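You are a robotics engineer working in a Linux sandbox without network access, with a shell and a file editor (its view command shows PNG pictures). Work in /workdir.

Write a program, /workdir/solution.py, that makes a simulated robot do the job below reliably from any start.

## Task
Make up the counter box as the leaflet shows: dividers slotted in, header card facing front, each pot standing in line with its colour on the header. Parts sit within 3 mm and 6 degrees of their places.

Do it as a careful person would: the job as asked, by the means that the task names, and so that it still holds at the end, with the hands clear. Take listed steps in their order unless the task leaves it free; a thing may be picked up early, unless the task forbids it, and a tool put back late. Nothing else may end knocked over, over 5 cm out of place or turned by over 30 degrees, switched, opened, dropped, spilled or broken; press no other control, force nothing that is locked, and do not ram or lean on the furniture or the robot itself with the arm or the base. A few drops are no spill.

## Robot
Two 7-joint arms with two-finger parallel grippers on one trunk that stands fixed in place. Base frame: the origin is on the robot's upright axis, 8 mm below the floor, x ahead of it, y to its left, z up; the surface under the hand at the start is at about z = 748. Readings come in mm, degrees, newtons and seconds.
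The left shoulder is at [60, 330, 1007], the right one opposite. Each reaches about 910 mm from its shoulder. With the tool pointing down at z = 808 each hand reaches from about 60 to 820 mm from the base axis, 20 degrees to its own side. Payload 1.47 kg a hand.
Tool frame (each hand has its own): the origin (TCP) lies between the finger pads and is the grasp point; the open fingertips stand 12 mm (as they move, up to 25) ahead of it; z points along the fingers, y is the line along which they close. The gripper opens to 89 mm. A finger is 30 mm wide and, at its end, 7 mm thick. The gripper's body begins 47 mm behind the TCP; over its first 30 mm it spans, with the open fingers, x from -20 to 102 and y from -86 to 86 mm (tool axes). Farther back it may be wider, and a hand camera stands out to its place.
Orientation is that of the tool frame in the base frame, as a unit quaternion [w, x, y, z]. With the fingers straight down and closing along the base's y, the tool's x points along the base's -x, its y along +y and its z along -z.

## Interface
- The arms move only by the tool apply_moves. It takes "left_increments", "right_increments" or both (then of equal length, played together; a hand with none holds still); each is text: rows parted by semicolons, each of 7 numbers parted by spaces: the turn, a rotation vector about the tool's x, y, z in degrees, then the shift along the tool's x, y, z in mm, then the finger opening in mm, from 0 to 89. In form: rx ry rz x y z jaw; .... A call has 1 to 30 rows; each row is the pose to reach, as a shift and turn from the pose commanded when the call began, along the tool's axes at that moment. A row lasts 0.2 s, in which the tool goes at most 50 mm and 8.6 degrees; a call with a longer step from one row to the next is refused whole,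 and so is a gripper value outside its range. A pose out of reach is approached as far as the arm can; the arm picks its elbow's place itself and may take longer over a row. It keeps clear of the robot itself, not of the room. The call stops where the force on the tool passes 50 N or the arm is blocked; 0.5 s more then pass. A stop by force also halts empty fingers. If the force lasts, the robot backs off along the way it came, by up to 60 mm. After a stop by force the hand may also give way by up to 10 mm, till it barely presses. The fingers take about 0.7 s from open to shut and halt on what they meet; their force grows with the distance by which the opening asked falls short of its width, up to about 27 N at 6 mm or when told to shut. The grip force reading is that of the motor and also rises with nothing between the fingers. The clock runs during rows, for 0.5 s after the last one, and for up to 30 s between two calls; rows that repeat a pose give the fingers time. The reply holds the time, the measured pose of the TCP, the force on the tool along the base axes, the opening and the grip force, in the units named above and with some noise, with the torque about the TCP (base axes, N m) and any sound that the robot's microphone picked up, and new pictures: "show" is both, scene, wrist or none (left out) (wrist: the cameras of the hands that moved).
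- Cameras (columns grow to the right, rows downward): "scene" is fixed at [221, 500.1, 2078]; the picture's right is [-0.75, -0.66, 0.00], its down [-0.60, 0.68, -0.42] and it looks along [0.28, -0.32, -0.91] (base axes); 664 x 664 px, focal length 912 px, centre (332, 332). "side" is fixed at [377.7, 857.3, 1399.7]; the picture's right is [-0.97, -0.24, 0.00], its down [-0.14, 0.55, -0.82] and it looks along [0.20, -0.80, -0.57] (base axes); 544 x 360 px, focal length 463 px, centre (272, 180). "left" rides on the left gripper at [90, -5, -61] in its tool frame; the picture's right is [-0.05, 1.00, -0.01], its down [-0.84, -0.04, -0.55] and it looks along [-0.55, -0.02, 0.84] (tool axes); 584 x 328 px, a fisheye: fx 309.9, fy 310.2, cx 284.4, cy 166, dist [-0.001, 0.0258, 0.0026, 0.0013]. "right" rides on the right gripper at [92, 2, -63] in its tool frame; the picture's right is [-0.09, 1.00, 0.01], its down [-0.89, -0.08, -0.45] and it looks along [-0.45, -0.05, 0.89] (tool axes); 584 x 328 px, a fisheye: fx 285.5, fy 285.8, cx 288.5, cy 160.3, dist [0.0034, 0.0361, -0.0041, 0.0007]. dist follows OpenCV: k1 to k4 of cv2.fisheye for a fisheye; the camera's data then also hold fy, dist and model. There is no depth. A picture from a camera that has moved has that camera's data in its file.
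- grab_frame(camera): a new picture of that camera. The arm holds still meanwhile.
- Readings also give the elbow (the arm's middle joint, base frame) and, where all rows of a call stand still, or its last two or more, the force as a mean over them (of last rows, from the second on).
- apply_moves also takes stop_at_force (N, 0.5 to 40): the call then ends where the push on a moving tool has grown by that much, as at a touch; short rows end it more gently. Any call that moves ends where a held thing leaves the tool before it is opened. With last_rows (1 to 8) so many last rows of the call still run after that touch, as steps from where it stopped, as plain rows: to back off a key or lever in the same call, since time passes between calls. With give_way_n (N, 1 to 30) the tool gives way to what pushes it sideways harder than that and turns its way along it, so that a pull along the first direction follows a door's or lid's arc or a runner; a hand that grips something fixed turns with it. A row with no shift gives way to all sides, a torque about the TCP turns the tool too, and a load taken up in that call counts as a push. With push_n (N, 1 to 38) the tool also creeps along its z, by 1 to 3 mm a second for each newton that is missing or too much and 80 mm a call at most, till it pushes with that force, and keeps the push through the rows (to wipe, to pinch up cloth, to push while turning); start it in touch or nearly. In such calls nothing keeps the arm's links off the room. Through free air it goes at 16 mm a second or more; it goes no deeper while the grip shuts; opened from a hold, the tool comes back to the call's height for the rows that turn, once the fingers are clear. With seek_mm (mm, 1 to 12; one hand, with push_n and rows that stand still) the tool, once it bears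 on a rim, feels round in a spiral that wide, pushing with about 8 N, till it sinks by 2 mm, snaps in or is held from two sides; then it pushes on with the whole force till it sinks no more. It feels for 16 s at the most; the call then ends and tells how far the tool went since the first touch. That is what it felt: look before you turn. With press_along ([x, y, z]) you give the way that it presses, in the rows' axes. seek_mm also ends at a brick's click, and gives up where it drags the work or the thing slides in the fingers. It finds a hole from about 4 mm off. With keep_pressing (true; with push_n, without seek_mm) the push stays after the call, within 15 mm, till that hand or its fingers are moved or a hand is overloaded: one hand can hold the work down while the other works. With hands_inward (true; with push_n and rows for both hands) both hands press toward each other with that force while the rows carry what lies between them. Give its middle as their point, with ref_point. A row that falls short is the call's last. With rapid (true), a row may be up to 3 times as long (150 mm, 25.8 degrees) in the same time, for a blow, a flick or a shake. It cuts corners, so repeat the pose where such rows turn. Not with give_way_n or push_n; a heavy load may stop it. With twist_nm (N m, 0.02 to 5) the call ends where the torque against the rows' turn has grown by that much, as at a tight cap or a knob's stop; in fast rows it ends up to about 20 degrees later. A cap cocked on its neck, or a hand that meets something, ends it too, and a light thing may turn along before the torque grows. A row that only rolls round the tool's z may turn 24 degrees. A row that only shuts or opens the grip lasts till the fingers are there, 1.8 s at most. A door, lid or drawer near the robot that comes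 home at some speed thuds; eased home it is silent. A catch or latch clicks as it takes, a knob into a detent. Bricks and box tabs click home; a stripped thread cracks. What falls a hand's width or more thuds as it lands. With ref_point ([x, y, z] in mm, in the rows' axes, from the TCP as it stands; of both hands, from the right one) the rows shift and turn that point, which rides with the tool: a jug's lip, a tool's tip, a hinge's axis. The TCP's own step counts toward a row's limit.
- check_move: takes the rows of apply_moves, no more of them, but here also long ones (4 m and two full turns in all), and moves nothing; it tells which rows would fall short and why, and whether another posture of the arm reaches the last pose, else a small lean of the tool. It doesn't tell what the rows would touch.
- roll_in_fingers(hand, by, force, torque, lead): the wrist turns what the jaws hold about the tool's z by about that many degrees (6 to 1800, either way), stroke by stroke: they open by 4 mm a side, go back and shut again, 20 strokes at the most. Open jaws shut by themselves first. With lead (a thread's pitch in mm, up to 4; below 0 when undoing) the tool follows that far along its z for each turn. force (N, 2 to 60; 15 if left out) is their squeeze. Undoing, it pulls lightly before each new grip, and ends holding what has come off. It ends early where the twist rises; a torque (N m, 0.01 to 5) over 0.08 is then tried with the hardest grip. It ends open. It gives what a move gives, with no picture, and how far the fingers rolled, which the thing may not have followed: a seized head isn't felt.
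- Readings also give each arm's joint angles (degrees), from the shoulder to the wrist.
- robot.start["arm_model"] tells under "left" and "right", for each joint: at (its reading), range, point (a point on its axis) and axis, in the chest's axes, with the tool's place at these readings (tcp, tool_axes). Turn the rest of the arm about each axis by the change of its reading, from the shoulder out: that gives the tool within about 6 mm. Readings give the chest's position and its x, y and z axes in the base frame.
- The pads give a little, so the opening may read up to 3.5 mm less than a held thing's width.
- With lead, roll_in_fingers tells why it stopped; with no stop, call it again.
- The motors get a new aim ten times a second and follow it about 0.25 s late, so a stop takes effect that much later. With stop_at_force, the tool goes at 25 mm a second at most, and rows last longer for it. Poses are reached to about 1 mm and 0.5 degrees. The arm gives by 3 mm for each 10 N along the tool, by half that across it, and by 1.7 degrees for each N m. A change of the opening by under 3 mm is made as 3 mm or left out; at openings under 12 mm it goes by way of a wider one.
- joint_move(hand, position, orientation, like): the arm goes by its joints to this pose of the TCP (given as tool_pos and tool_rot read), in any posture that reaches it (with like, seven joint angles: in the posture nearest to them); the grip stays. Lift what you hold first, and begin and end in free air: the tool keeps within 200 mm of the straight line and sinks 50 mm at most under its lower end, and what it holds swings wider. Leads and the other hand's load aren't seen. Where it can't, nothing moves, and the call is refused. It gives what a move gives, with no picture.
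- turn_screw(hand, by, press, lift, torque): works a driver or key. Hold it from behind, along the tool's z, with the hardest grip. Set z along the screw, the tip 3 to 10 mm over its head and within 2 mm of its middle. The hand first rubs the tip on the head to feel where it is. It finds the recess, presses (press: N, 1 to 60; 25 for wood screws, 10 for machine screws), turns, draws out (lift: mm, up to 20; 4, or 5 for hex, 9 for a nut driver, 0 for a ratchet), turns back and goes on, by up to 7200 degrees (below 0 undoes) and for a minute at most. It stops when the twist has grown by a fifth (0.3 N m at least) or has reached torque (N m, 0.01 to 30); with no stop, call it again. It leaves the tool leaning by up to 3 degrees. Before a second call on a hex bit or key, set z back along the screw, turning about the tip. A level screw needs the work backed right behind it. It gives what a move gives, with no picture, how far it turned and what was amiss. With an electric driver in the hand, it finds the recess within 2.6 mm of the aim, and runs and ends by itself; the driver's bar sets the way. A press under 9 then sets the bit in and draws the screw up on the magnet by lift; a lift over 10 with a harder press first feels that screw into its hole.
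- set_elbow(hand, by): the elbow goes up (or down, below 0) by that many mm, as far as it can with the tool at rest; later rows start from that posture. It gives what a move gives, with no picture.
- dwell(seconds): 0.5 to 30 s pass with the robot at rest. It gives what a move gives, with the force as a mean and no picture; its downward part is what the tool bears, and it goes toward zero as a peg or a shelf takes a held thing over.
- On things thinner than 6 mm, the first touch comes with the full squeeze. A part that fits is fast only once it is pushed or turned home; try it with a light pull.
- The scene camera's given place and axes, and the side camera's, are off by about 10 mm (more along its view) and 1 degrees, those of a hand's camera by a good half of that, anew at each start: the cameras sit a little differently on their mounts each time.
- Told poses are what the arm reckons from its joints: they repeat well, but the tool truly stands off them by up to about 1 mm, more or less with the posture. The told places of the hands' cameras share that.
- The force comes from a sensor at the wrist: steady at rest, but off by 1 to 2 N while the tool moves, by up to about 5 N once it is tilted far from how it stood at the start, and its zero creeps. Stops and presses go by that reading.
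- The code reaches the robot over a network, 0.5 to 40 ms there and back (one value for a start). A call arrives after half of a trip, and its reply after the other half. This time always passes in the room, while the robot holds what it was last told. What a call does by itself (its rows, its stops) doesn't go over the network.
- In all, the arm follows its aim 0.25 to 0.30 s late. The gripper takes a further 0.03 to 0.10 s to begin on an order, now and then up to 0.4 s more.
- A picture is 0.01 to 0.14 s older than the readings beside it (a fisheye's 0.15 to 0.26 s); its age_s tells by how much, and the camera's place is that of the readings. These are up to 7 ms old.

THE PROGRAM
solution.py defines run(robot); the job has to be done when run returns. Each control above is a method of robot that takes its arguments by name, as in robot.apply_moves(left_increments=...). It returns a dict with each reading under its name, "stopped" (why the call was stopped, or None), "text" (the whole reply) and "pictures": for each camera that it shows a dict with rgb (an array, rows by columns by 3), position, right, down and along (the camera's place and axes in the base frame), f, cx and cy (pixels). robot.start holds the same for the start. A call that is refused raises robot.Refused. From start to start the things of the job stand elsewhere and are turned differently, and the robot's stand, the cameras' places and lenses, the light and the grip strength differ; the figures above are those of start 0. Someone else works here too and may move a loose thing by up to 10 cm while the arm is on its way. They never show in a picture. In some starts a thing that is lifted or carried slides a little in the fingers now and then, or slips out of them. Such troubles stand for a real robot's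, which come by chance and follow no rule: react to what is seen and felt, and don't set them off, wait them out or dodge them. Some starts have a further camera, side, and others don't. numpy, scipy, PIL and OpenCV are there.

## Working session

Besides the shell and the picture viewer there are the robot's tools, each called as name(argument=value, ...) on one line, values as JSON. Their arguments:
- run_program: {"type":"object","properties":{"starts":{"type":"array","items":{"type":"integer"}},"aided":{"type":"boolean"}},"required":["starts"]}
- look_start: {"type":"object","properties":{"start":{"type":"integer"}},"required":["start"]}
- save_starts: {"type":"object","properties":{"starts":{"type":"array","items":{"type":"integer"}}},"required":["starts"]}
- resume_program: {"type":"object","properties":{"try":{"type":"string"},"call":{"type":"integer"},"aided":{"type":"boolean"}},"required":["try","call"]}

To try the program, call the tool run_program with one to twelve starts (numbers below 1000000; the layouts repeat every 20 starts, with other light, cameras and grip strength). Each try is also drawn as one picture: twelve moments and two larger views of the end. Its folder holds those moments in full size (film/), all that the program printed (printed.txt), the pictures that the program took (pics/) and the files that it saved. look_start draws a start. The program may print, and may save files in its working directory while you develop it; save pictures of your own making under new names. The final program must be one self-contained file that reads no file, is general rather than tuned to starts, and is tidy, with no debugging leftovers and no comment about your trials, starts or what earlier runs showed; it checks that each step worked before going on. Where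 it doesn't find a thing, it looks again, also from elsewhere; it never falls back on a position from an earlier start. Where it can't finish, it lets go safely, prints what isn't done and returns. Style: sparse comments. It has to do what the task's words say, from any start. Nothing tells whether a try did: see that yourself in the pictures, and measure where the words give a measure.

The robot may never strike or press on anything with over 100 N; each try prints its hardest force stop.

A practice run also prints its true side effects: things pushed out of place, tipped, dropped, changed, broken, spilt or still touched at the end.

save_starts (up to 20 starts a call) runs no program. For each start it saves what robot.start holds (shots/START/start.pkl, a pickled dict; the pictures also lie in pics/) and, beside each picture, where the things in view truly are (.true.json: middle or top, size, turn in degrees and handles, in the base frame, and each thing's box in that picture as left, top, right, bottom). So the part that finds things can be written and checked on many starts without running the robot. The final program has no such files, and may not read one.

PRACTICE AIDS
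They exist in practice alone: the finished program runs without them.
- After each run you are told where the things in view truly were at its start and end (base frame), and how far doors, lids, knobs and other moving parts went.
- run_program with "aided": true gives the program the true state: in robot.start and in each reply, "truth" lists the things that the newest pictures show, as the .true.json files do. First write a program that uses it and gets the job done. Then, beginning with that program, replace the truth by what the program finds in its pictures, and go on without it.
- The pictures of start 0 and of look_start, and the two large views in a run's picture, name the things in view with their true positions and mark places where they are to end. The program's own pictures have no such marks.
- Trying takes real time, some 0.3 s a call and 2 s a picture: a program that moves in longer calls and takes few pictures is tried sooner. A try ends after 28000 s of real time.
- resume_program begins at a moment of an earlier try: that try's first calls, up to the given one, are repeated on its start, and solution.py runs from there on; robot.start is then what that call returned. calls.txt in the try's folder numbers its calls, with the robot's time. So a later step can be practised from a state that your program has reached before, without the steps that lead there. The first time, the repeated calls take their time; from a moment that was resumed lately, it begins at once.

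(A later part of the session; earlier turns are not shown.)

resume_program(try="038_start329", call=640, aided=true)

```text
start 329: the program ran to its end; ended at 942 s after 13 calls; force stops 0; side effects: none; picture: runs/041_start329/film.png
truly, at the start (base frame, mm): long divider middle [748.0, 0.0, 772.0], turned 100.0 degrees; short divider middle [771.0, -226.0, 772.0], turned -179.0 degrees; short divider middle [772.0, -262.0, 772.0], turned -178.0 degrees; short divider middle [773.0, -298.0, 772.0], turned -178.0 degrees; short divider middle [775.0, -334.0, 772.0], turned -178.0 degrees; header card middle [784.0, 182.0, 816.0], turned -80.0 degrees; red bolt pot middle [622.0, 265.0, 776.0], turned -63.0 degrees; red bolt pot middle [679.0, -225.0, 776.0], turned -27.0 degrees; gold bolt pot middle [483.0, -234.0, 776.0], turned -30.0 degrees; gold bolt pot middle [488.0, 138.0, 776.0], turned -7.0 degrees; green bolt pot middle [491.0, 28.0, 776.0], turned 96.0 degrees; green bolt pot middle [713.0, 287.0, 776.0], turned 52.0 degrees; blue bolt pot middle [660.0, -359.0, 776.0], turned 170.0 degrees; blue bolt pot middle [589.0, 206.0, 776.0], turned -166.0 degrees; purple bolt pot middle [682.0, 213.0, 776.0], turned -150.0 degrees; purple bolt pot middle [466.0, -293.0, 776.0], turned -97.0 degrees
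truly, at the end (base frame, mm): long divider middle [621.0, -34.0, 773.0], turned 93.0 degrees; short divider middle [617.0, 45.0, 773.0], turned -176.0 degrees; short divider middle [620.0, -7.0, 773.0], turned -177.0 degrees; short divider middle [622.0, -61.0, 773.0], turned -177.0 degrees; short divider middle [625.0, -113.0, 773.0], turned -177.0 degrees; header card middle [784.0, 182.0, 816.0], turned -80.0 degrees; red bolt pot middle [584.0, 299.0, 766.0], turned -130.0 degrees; red bolt pot middle [642.0, 74.0, 783.0], turned 3.0 degrees; gold bolt pot middle [645.0, 21.0, 783.0], turned -75.0 degrees; gold bolt pot middle [592.0, 18.0, 783.0], turned 25.0 degrees; green bolt pot middle [648.0, -32.0, 783.0], turned 97.0 degrees; green bolt pot middle [707.0, 246.0, 766.0], turned -158.0 degrees; blue bolt pot middle [597.0, -88.0, 783.0], turned 170.0 degrees; blue bolt pot middle [651.0, -85.0, 783.0], turned 134.0 degrees; purple bolt pot middle [511.0, 120.0, 766.0], turned -10.0 degrees; purple bolt pot middle [508.0, -311.0, 766.0], turned -114.0 degrees
END ok BAD long 0.0 short 0.6 head 236.7/2deg pot 285.5/89deg pots 10
```

```bash
cd /workdir && cat runs/041*/out.txt | sed 's/ t [0-9.]* F.*\] gap/ gap/' | cut -c1-330
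```

```text
start l gap 36.8 slack 150 [29, 70, 69, 32, 107, -78, -148] 
[548.4 -88.2 901.3] -1.0 -1.0
-28.806115329599905 [ 33.57  20.     0.   110.     0.    60.    13.57]
jm ok l gap 36.8 slack 177 [5, 44, 62, 62, 136, -84, -142] 
jm refused it found no way there; nothing moved
jm refused it found no way there; nothing moved
jm refused it found no way there; nothing moved
lean 30
jm refused it found no way there; nothing moved
jm refused it found no way there; nothing moved
lean 50
jm refused it found no way there; nothing moved
jm refused it found no way there; nothing moved
lean 70
jm refused it found no way there; nothing moved
jm refused it found no way there; nothing moved
open
   ## call 11 apply_moves 937.5  {'heard': 'thud'}
jm ok l gap 80.5 slack 176 [26, 1, 6, 109, -2, 59, 14] 
END ok BAD long 0.0 short 0.6 head 236.7/2deg pot 285.5/89deg pots 10
```

```bash
cd /workdir && ls && wc -l src/*.py && cat src/p9_pots.py
```

```text
__pycache__
build.py
dev.py
devrun.py
ed.py
exp.py
fit0.py
fit1.py
g.py
g2.py
lg.py
mont.py
pics
rep.sh
runs
score.py
shots
solution.py
src
st.py
start0
t1.py
t10.py
t11.py
t12.py
t13.py
t14.py
t15.py
t16.py
t17.py
t18.py
t19.py
t2.py
t20.py
t21.py
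t22.py
t23.py
t24.py
t25.py
t26.py
t27.py
t28.py
t29.py
t3.py
t30.py
t31.py
t32.py
t33.py
t34.py
t35.py
t36.py
t37.py
t38.py
t39.py
t4.py
t40.py
t41.py
t42.py
t43.py
t44.py
t45.py
t46.py
t47.py
t48.py
t49.py
t5.py
t50.py
t51.py
t52.py
t53.py
t6.py
t7.py
t8.py
t9.py
tmp
v.py
x1.py
x2.py
x3.py
x4.py
x5.py
x6.py
    97 src/p1_base.py
   226 src/p2_arm.py
   155 src/p2b_shapes.py
    98 src/p3_view.py
   308 src/p4_match.py
   427 src/p5_find.py
   246 src/p6_bench.py
   354 src/p7_plan.py
   392 src/p8_cards.py
   206 src/p9_pots.py
    88 src/pz_main.py
  2597 total


# ---------------------------------------------------------------- pots

CELLS = {(column, row): np.array([row * ROW, (2 - column) * PITCH, -DEPTH]) for column in range(5) for row in (1, -1)}
NEAT = 1.6


class Pots:
    """Finds the pots and stands each in a cell of its colour."""

    def __init__(self, bench):
        self.bench, self.order = bench, None

    @property
    def all(self):
        return [thing for thing in self.bench.things if thing.blocks is POT]

    def missing(self):
        return [colour for colour in HUES if sum(pot.kind == colour for pot in self.all) < 2]

    def find(self, views):
        bench, box, placed = self.bench, self.bench.box.pose, [pot for pot in self.all if self.cell_of(pot)]
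        bench.things = [thing for thing in bench.things if thing.blocks is not POT]
        for colour in HUES:
            bench.things += find_pots(views, colour, box, bench.area, bench.obstacles()[1:])
        for pot in placed:
            if pot.kind in self.missing() and self.is_free(CELLS[self.cell_of(pot)]) and self.shows(views, pot):
                bench.things.append(pot)
        if self.missing():
            for top in discs(views, (whiter_than_table,), [POT_HEIGHT + 2], -1, 0.15, bench.table(), bench.area):
                pose = self.missing() and fit_upturned(views, top, box, bench.obstacles()[1:])
                if pose:
                    bench.things.append(Thing(f"{self.missing()[0]} pot", pose, POT, self.missing()[0]))

    def shows(self, views, pot):
        """Whether most of the pictures have the pot's outline where it last stood."""
        others = self.bench.obstacles(pot)[1:]
        near = best_views(views, pot.pose(POT_HEIGHT * EZ), others)
        return sum(fit_pot(view, pot.pose, pot.kind, (3, 3, 0), others) is not None for view in near) > 2

    def is_free(self, cell, *but):
        axis = self.bench.box.pose([cell + 25 * EZ, cell + 55 * EZ])
        return clearance(axis, [pot for pot in self.all if pot not in but]) > POT_RADIUS

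    def stands(self, pot):
        return pot.pose.R[2, 2] > 0.98 and abs(pot.pose.p[2] - ground(self.bench.box.pose, pot.pose.p)[2]) < 6

    def cell_of(self, pot):
        """The cell that the pot is in or over, if any."""
        at = self.bench.box.pose.inv()(pot.pose(POT_HEIGHT / 2 * EZ))
        if np.all(np.abs(at[:2]) < LINER_OUT + 5):
            return min(CELLS, key=lambda key: np.linalg.norm(CELLS[key] - at))
        return None

    def is_home(self, pot):
        key = self.cell_of(pot)
        return key is not None and self.stands(pot) and self.order[key[0]] == pot.kind

    def plan(self, pots):
        """Arm, pot, cell and grip for the one that is easiest to deal with; None if there is no way."""
        bench, options = self.bench, []
        for arm, pot in itertools.product(bench.arms, pots):
            keys = [self.cell_of(pot)] if self.is_home(pot) else [(self.order.index(pot.kind), row) for row in (1, -1)]
            key = next((key for key in keys if self.is_free(CELLS[key], pot)), None)
            if key:
                jaw = POT_LOOSE if self.cell_of(pot) else POT_JAW
                cost, tool = plan_pot(bench, arm, pot, bench.box.pose(CELLS[key]), jaw)
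                options.append((cost + 1.5 * bool(arm.aside), (arm, pot, CELLS[key], tool, jaw)))
        return cheapest(options, lambda _: 0)[1]

    def take(self, arm, pot, tool, jaw):
        bench = self.bench
        _, pose = best_turn(bench, arm, pot, ground(arm.box, pot.pose.p), tool, jaw)
        if pose is None:
            raise Trouble(f"the hand cannot get at the {pot.name}")
        bench.park(bench.other(arm))
        bench.reach_out(arm, (pose @ tool).nudged(-35 * EZ), jaw)
        seen = fit_pot(bench.look(arm), pose, pot.kind, (12, 12, 0), bench.obstacles(pot)[1:])
        print('      hover',seen and seen.p-pose.p)  #DEV
        if seen is None:
            raise Trouble(f"the {pot.name} is not where it was")
        pot.pose = Pose(seen.p, pose.R)
        bench.grasp(arm, pot, tool, 37)

    def put(self, arm, cell):
        """Stands the held pot in the cell; gives how far from its middle it is seen to be."""
        bench, pot = self.bench, arm.load
        _, place = best_turn(bench, arm, pot, bench.box.pose(cell), arm.hold.inv(), POT_LOOSE)
        if place is None:
            raise Trouble(f"the hand cannot get at the cell for the {pot.name}")
        if self.cell_of(pot):
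            arm.move(arm.aim.shifted((DEPTH + 5) * EZ), step=10)
        bench.travel(arm, Pose(arm.box(cell + (POT_HEIGHT + 10) * EZ), place.R) @ arm.hold.inv())
        view = bench.look(arm)
        pot.pose = arm.pose @ arm.hold
        seen = fit_pot(view, pot.pose.nudged(-4 * EZ), pot.kind, (5, 1, 4))
        print('      in hand',seen and pot.pose.inv()(seen.p))  #DEV
        if seen:
            arm.hold = arm.hold.nudged(pot.pose.inv()(seen.p) * [1, 0, 1])
        bench.set_down(arm, Pose(bench.box_in(view)(cell), place.R), DEPTH + 4, POT_LOOSE)
        return self.offset([bench.look(arm)], pot)

    def offset(self, views, pot, boxes=None):
        """How far the pot stands from the middle of its cell."""
        cell, offsets = CELLS[self.cell_of(pot)], []
        for view, box in zip(views, boxes or map(self.bench.box_in, views)):
            seen = fit_pot(view, box @ Pose(cell), pot.kind, (7, 7, 0), self.bench.obstacles(pot)[1:])
            if seen:
                offsets.append(box.inv()(seen.p) - cell)
        print('      placed',pot.name,*offsets)  #DEV
        if not offsets:
            raise Trouble(f"the {pot.name} is not seen standing in its cell")
        pot.pose = Pose(self.bench.box.pose(cell + np.median(offsets, axis=0)))
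        return np.linalg.norm(np.median(offsets, axis=0))

    def bring(self, pots):
        """Puts one of these standing pots in its cell; False if none can be taken there."""
        for attempt in range(3):
            plan = self.plan(pots)
            if plan is None:
                return attempt > 0
            arm, pot, cell, tool, jaw = plan
            print('  pot',arm.name,pot.name,cell[:2])  #DEV
            self.take(arm, pot, tool, jaw)
            if self.put(arm, cell) < NEAT:
                break
            pots = [pot]
        return True

    def follow(self, pot, views, standing, seeds):
        """Brings the pot's pose up to date."""
        others = self.bench.obstacles(pot)[1:]
        if pot.pose.tilt > 175:
            pose = fit_upturned(views, pot.pose.p, self.bench.box.pose, others)
        else:
            pose, likeness = match_pot(views, pot.kind, standing, seeds, others)
            pose = pose if likeness > 0.5 else None
        if pose is None:
            raise Trouble(f"the {pot.name} is not where it was")
        pot.pose = pose

    def rescue(self, pot):
        """Takes a pot from however it lies to a free spot on the table; False if there is no way."""
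        bench, middle, lid = self.bench, pot.pose(POT_HEIGHT / 2 * EZ), pot.pose(48 * EZ)
        views = bench.views_round(bench.arms[int(middle[1] < 0)], middle, 210)
        seeds = [pot.pose] * 8 + [Pose(lid - R @ (48 * EZ), R) for R in ALL_WAYS]
        self.follow(pot, views, Pose(ground(bench.box.pose, lid)), seeds)
        plan = plan_rescue(bench, pot)
        if plan is None:
            return False
        arm, tool, jaw = plan
        bench.park(bench.other(arm))
        planned = pot.pose @ tool
        bench.relocate(arm, planned.nudged(-45 * EZ), jaw)
        self.follow(pot, views + [bench.look(arm)] * 2, None, [pot.pose] * 4)
        if planned.gap(pot.pose @ tool)[0] > 10:
            raise Trouble(f"the {pot.name} has moved")
        bench.grasp(arm, pot, tool, 36)
        arm.feel(arm.within_reach(arm.aim.shifted(40 * EZ)), 12, 5)
        self.rest(arm)
        return True

    def rest(self, arm):
        _, place = plan_rest(self.bench, arm, arm.load, arm.hold.inv())
        if place is None:
            raise Trouble(f"there is no room to set the {arm.load.name} down")
        tool = place @ arm.hold.inv()
        self.bench.travel(arm, tool.shifted(FREE_AIR * EZ))
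        arm.feel_along((tool.shifted(5 * EZ), 5, 5), (tool.shifted(-8 * EZ), 4, 1.5))
        say(arm,f'   rested {arm.pose.p[2]-tool.p[2]:.1f} {arm.wrist(tool).round()}')  #DEV
        arm.release(place, POT_WIDE)

    def make_room(self, thing):
        """Moves the pot nearest to the thing that can be moved."""
        def distance(pot):
            return clearance(pot.pose([30 * EZ]), [thing], 100)

        near = [pot for pot in self.all if pot is not thing and distance(pot) < 80]
        return any(map(self.rescue, sorted(near, key=distance)))

    def advance(self):
        """One step on: fallen pots leave the box first, those on the table wait until there is room."""
        left = sorted((pot for pot in self.all if not self.is_home(pot)), key=lambda pot: -pot.pose(29 * EZ)[2])
        astray = [pot for pot in left if self.cell_of(pot) and not self.stands(pot)]
        if not astray and self.bring([pot for pot in left if self.stands(pot)]):
            return
        if not any(map(self.rescue, astray or left)) and not any(map(self.make_room, astray or left)):
            raise Trouble(f"no hand can get at the {(astray or left)[0].name}")

    def fill(self):
        bench = self.bench
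        for _ in range(25):
            if not all(map(self.is_home, self.all)):
                self.advance()
        if self.missing() or not all(map(self.is_home, self.all)):
            raise Trouble("not all pots are in the box")
        for _ in range(3):
            views = bench.views_round(bench.arms[int(bench.box.pose.p[1] < 0)], bench.box.pose.p, 250)
            boxes = [bench.box_in(view) for view in views]
            untidy = [pot for pot in self.all if self.offset(views, pot, boxes) > NEAT + 0.5]
            if not untidy:
                return
            for pot in untidy:
                self.bring([pot])
        raise Trouble(f"the {untidy[0].name} cannot be set straight")
```

```bash
cd /workdir && cat src/p2_arm.py src/pz_main.py
```

```text
# ---------------------------------------------------------------- arms

STRETCH = 648.9           # shoulder to wrist, arm straight
WRIST_BACK, WRIST_SIDE = 246.7, 76.0
SHOULDER, REACH = np.array([60.0, 330.0]), 880.0
OPEN = 89.0


def told_camera(picture):
    u, _, vt = np.linalg.svd(np.column_stack([picture[k] for k in ("right", "down", "along")]))
    return Pose(picture["position"], u @ vt)


class Arm:
    """Moves one hand through absolute poses and keeps track of the commanded one."""

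    def __init__(self, robot, name):
        self.robot, self.name, self.reply = robot, name, robot.start
        self.side = 1.0 if name == "left" else -1.0
        model = robot.start["arm_model"][name]
        self.shoulder = np.array(robot.start["chest position"]) + model["point"][0]
        self.roll_sense = np.sign(np.dot(model["axis"][6], model["tool_axes"][2]))
        self.swing_sense = np.sign(model["axis"][0][2])
        self.aim, self.jaw = self.pose, min(self.gap, OPEN)
        self.mount, self.box, self.board = np.zeros(6), None, None
        self.load, self.hold, self.width, self.aside = None, None, 0.0, False
        self.lens = self.pose.inv() @ told_camera(robot.start["pictures"][name])

    def read(self, key):
        return self.reply[f"{self.name}_{key}"]

    @property
    def pose(self):
        w, x, y, z = self.read("tool_rot")
        return Pose(self.read("tool_pos"), Rotation.from_quat([x, y, z, w]).as_matrix())

    @property
    def gap(self):
        return self.read("finger_gap")

    @property
    def force(self):
        return np.array(self.read("wrist_force"))

    def slack(self, pose):
        """Reach that is left over at this pose of the tool, in mm."""
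        d = pose.p - self.shoulder
        along = d @ pose.R[:, 2]
        across = np.sqrt(max(d @ d - along ** 2, 0.0))
        return STRETCH - np.hypot(along - WRIST_BACK, across - WRIST_SIDE)

    def wrist(self, pose):
        """Where the forearm ends."""
        z = pose.R[:, 2]
        out = pose.p - self.shoulder
        return pose.p - WRIST_BACK * z - WRIST_SIDE * unit(out - out @ z * z)

    def cramped(self, pose):
        """Whether the wrist would be close to the shoulder or the trunk."""
        return self.slack(pose) > 425 or np.hypot(*self.wrist(pose)[:2]) < 290

    def angles(self, pose):
        """The way that the arm points, and how far the camera's side is rolled from that."""
        bearing = self.bearing(pose.p - WRIST_BACK * pose.R[:, 2])
        return bearing, wrap(tool_yaw(pose.R) - bearing)

    def strain(self, *poses):
        """Grows as the arm nears its full stretch, a straight wrist or the wrist's stop."""
        worst = 0.0
        for pose in poses:
            slack, z, rolled = self.slack(pose), pose.R[:, 2], abs(self.angles(pose)[1])
            if slack < 8 or rolled > 135 or self.cramped(pose) or self.wrist(pose)[2] < self.box.p[2] + 75:
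                return np.inf
            out = unit((pose.p - WRIST_BACK * z - self.shoulder) * [1, 1, 0])
            bend = 35 + 0.1 * max(0, 300 - slack) - np.degrees(np.arcsin(z @ out))
            worst = max(worst, max(0, 40 - slack) / 15 + max(0, 15 - bend) / 10 + max(0, rolled - 60) / 50)
        return worst

    @property
    def awkward(self):
        joints = self.read("joint angles")
        return abs(joints[2]) > 50 or abs(joints[4]) > 100 or joints[5] < 0

    @property
    def hand(self):
        return Thing("hand", self.pose, BODY + finger_blocks(self.gap))

    @property
    def pinch(self):
        """Where the fingertips are, in the frame of the load."""
        return self.hold.inv()(tip_depth(self.width) * EZ)

    def square_up(self):
        """A card that is held by its faces lies midway between the fingers."""
        if self.width < 6:
            normal, pinch = self.hold.R[:, 1], self.pinch * [1, 0, 1]
            R = Rotation.align_vectors([EY * np.sign(normal[1])], [normal])[0].as_matrix() @ self.hold.R
            self.hold = Pose(tip_depth(self.width) * EZ - R @ pinch, R)

    def within_reach(self, pose, margin=10.0):
        """The pose, drawn towards the shoulder as far as it has to be."""
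        inward = unit((self.shoulder - pose.p) * [1, 1, 0])
        for _ in range(80):
            if self.slack(pose) >= margin:
                break
            pose = pose.shifted(4 * inward)
        return pose

    def bearing(self, point):
        return heading(point - self.shoulder)

    def eye_pose(self, target, yaw, tilt, distance):
        """The tool pose whose camera looks at `target`, `tilt` degrees from straight down towards `yaw`."""
        along = self.lens.R[:, 2]
        R = tool_rot(yaw, tilt + np.degrees(np.arctan2(-along[0], along[2])))
        return Pose(target - R @ (distance * along + self.lens.p), R)

    def increments(self, rows):
        steps = [(self.aim.inv() @ pose, jaw) for pose, jaw in rows]
        text = ";".join(" ".join(f"{v:.4f}" for v in (*rotvec(step.R), *step.p, jaw)) for step, jaw in steps)
        return {f"{self.name}_increments": text}

    def reaches(self, path):
        """Whether the arm can follow the path from the posture that it is in."""
        rows = [(pose, self.jaw) for pose in reversed(path[::-1 - len(path) // 30])]
        with suppress(self.robot.Refused):
            return "fall short" not in self.robot.check_move(**self.increments(rows))["text"]
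        return False

    def play(self, rows, **options):
        """Runs (pose, jaw) rows; returns why they were stopped, if they were."""
        for first in range(0, len(rows), 30):
            part = rows[first:first + 30]
            try:
                self.reply = self.robot.apply_moves(**self.increments(part), **options)
            except self.robot.Refused as refusal:
                raise Trouble(f"a move was refused: {refusal}") from None
            self.aim, self.jaw = part[-1]
            stopped = self.reply["stopped"] or next((k for k in self.reply if "out of reach" in k), None)
            if stopped:
                self.aim = self.pose
            if self.load and ("left the tool" in str(stopped) or self.gap < self.width / 2):
                lost, self.load = self.load, None
                lost.pose = self.pose @ self.hold
                raise Trouble(f"the {lost.name} slipped out of the fingers")
            if stopped:
                return stopped
        return None

    def rows(self, path, jaw=None, step=45.0, angle=8.0):
        jaw, here, rows = self.jaw if jaw is None else jaw, self.aim, []
        for goal in path:
            far, turned = here.gap(goal)
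            count = max(1, int(np.ceil(max(far / step, turned / angle))))
            rows += [(here.towards(goal, k / count), jaw) for k in range(1, count + 1)]
            here = goal
        return rows

    def move(self, *path, jaw=None, step=45.0, angle=8.0, rest=0, **options):
        rows = self.rows(path, jaw, step, angle)
        return self.play(rows + rows[-1:] * rest, **options)

    def glide(self, path, jaw=None, rest=0):
        """Follows closely spaced poses, with as few rows as the step limits allow."""
        kept = [self.aim]
        for pose, following in zip(path, path[1:]):
            far, turned = kept[-1].gap(following)
            if far > 41 or turned > 8:
                kept.append(pose)
        return self.move(*kept[1:], path[-1], jaw=jaw, rest=rest)

    def swing(self, goal):
        """Goes by the joints, into a posture with the elbow up and the wrist untwisted."""
        bearing, rolled = self.angles(goal)
        like = [self.swing_sense * bearing, 20, 0, 110, 0, 60, -self.roll_sense * rolled]
        x, y, z, w = Rotation.from_matrix(goal.R).as_quat()
        try:
            self.reply = self.robot.joint_move(hand=self.name, position=goal.p.tolist(), orientation=[w, x, y, z],
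                                               like=[float(v) for v in like])
        except self.robot.Refused:
            import sys; print('   swing refused',self.read('joint angles'),np.round(like),str(sys.exc_info()[1])[:300])  #DEV
            return False
        self.aim = self.pose if self.reply["stopped"] else goal
        return not self.reply["stopped"]

    def centre_wrist(self):
        angle = -self.roll_sense * self.read("joint angles")[6]
        self.play([(self.aim.nudged((0, 0, 0), EZ * angle * k / 9), self.jaw) for k in range(1, 10)])

    def feel(self, goal, force, step):
        """Goes on until something pushes back; gives how far short of the goal that was."""
        stopped = self.move(goal, step=step, stop_at_force=force)
        return np.linalg.norm(goal.p - self.pose.p) if stopped else 0.0

    def feel_along(self, *stages):
        """Feels through (goal, force, step) stages as far as the first touch."""
        for stage in stages:
            if self.feel(*stage):
                break

    def set_jaw(self, jaw):
        return self.play([(self.aim, jaw)] * 2)

    def grip(self, thing, tool, width, askew=0.0):
        """Shuts the fingers; tells whether they hold something of that width."""
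        self.set_jaw(0)
        if abs(self.gap - width) < 1.5 + width / 12 + askew and self.gap > width / 2:
            self.load, self.hold, self.width = thing, tool.inv(), width
        return self.load is thing

    def release(self, place, jaw, back=45.0):
        self.load.pose, self.load = place, None
        self.set_jaw(jaw)
        self.move(self.within_reach(self.aim.nudged(-back * EZ)), step=15, rest=2)

    def settle(self, goal):
        """Takes out what the joints' friction leaves over."""
        for _ in range(4):
            now = self.pose
            far, turned = now.gap(goal)
            if far < 0.4 and turned < 0.2 or far > 5:
                break
            self.move(self.aim.towards(self.aim @ now.inv() @ goal, 0.6))
        self.aim = goal


# ---------------------------------------------------------------- the job

class Job:
    def __init__(self, robot):
        self.bench = Bench(robot)
        self.racks = {kind: Rack(self.bench, kind) for kind in (HEADER, SHORT, LONG)}
        self.pots = Pots(self.bench)

    def survey(self):
        """Finds everything that is loose, with more pictures from elsewhere if some of it does not show."""
        bench, views = self.bench, []
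        for arm in sorted(bench.arms, key=lambda arm: bool(arm.aside)):
            views += bench.views_round(arm, bench.box.pose.p, 270) if arm.box else bench.calibrate(arm)
            views += bench.overview(arm)
        for shift in (90, -90, None):
            found = [not rack.waiting or rack.find(views) for rack in self.racks.values()]
            self.pots.find(views)
            if shift is None or all(found) and not self.pots.missing():
                break
            views += [view for arm in bench.arms for view in bench.overview(arm, shift)]
        if not all(rack.base.pose for rack in self.racks.values()):
            raise Trouble("not all cards were found")
        header = self.racks[HEADER]
        self.pots.order = self.pots.order or read_header(views, header.base.pose, header.others())

    def take_stock(self, step, mishap):
        bench = self.bench
        for arm in bench.arms:
            if arm.load and isinstance(mishap, OutOfReach):
                bench.withdraw(bench.other(arm))
                bench.relocate(arm, bench.wing(arm))
            if arm.load and arm.load.blocks is POT:
                self.pots.rest(arm)
        if step != self.survey and not any(arm.load for arm in bench.arms):
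            self.survey()

    def persist(self, step, tries):
        """After a mishap, takes stock and has another go."""
        mishap = None
        for _ in range(tries):
            try:
                if mishap:
                    self.take_stock(step, mishap)
                return step()
            except (Trouble, ValueError) as trouble:
                import sys,traceback; print('TROUBLE',sys.exc_info()[1]); isinstance(sys.exc_info()[1],Trouble) or traceback.print_exc(file=sys.stdout)  #DEV
                mishap = trouble
        raise mishap

    def fitting(self, kind, x, y, yaw):
        return Fitting(self.bench, self.racks, self.pots, kind, flat_pose(x, y, -DEPTH, yaw)).run

    def steps(self):
        yield "finding the box", self.bench.find_box, 1
        yield "finding the parts", self.survey, 3
        yield "the long divider", self.fitting(LONG, 0, 0, 90), 8
        for number, y in enumerate(LONG.notches[::-1], 1):
            yield f"short divider {number}", self.fitting(SHORT, 0, y, 0), 8
        yield "the pots", self.pots.fill, 10
        yield "the header card", self.fitting(HEADER, CHANNEL, 0, 90), 8
        yield "the last check of the pots", self.pots.fill, 3

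    def finish(self):
        for arm in sorted(self.bench.arms, key=lambda arm: bool(arm.load)):
            with suppress(Trouble):
                if arm.load:
                    self.bench.put_away(arm)
            with suppress(Trouble):
                self.bench.park(arm)

    def run(self):
        steps = list(self.steps())
        try:
            while steps:
                self.persist(*steps[0][1:])
                steps.pop(0)
            print("The counter box is made up.")
        except Exception as trouble:
            import sys,traceback; traceback.print_exc(file=sys.stdout)  #DEV
            print(f"Stopped: {trouble}. Not done: {', '.join(name for name, _, _ in steps)}.")
        finally:
            self.finish()


def run(robot):
    Job(robot).run()
```

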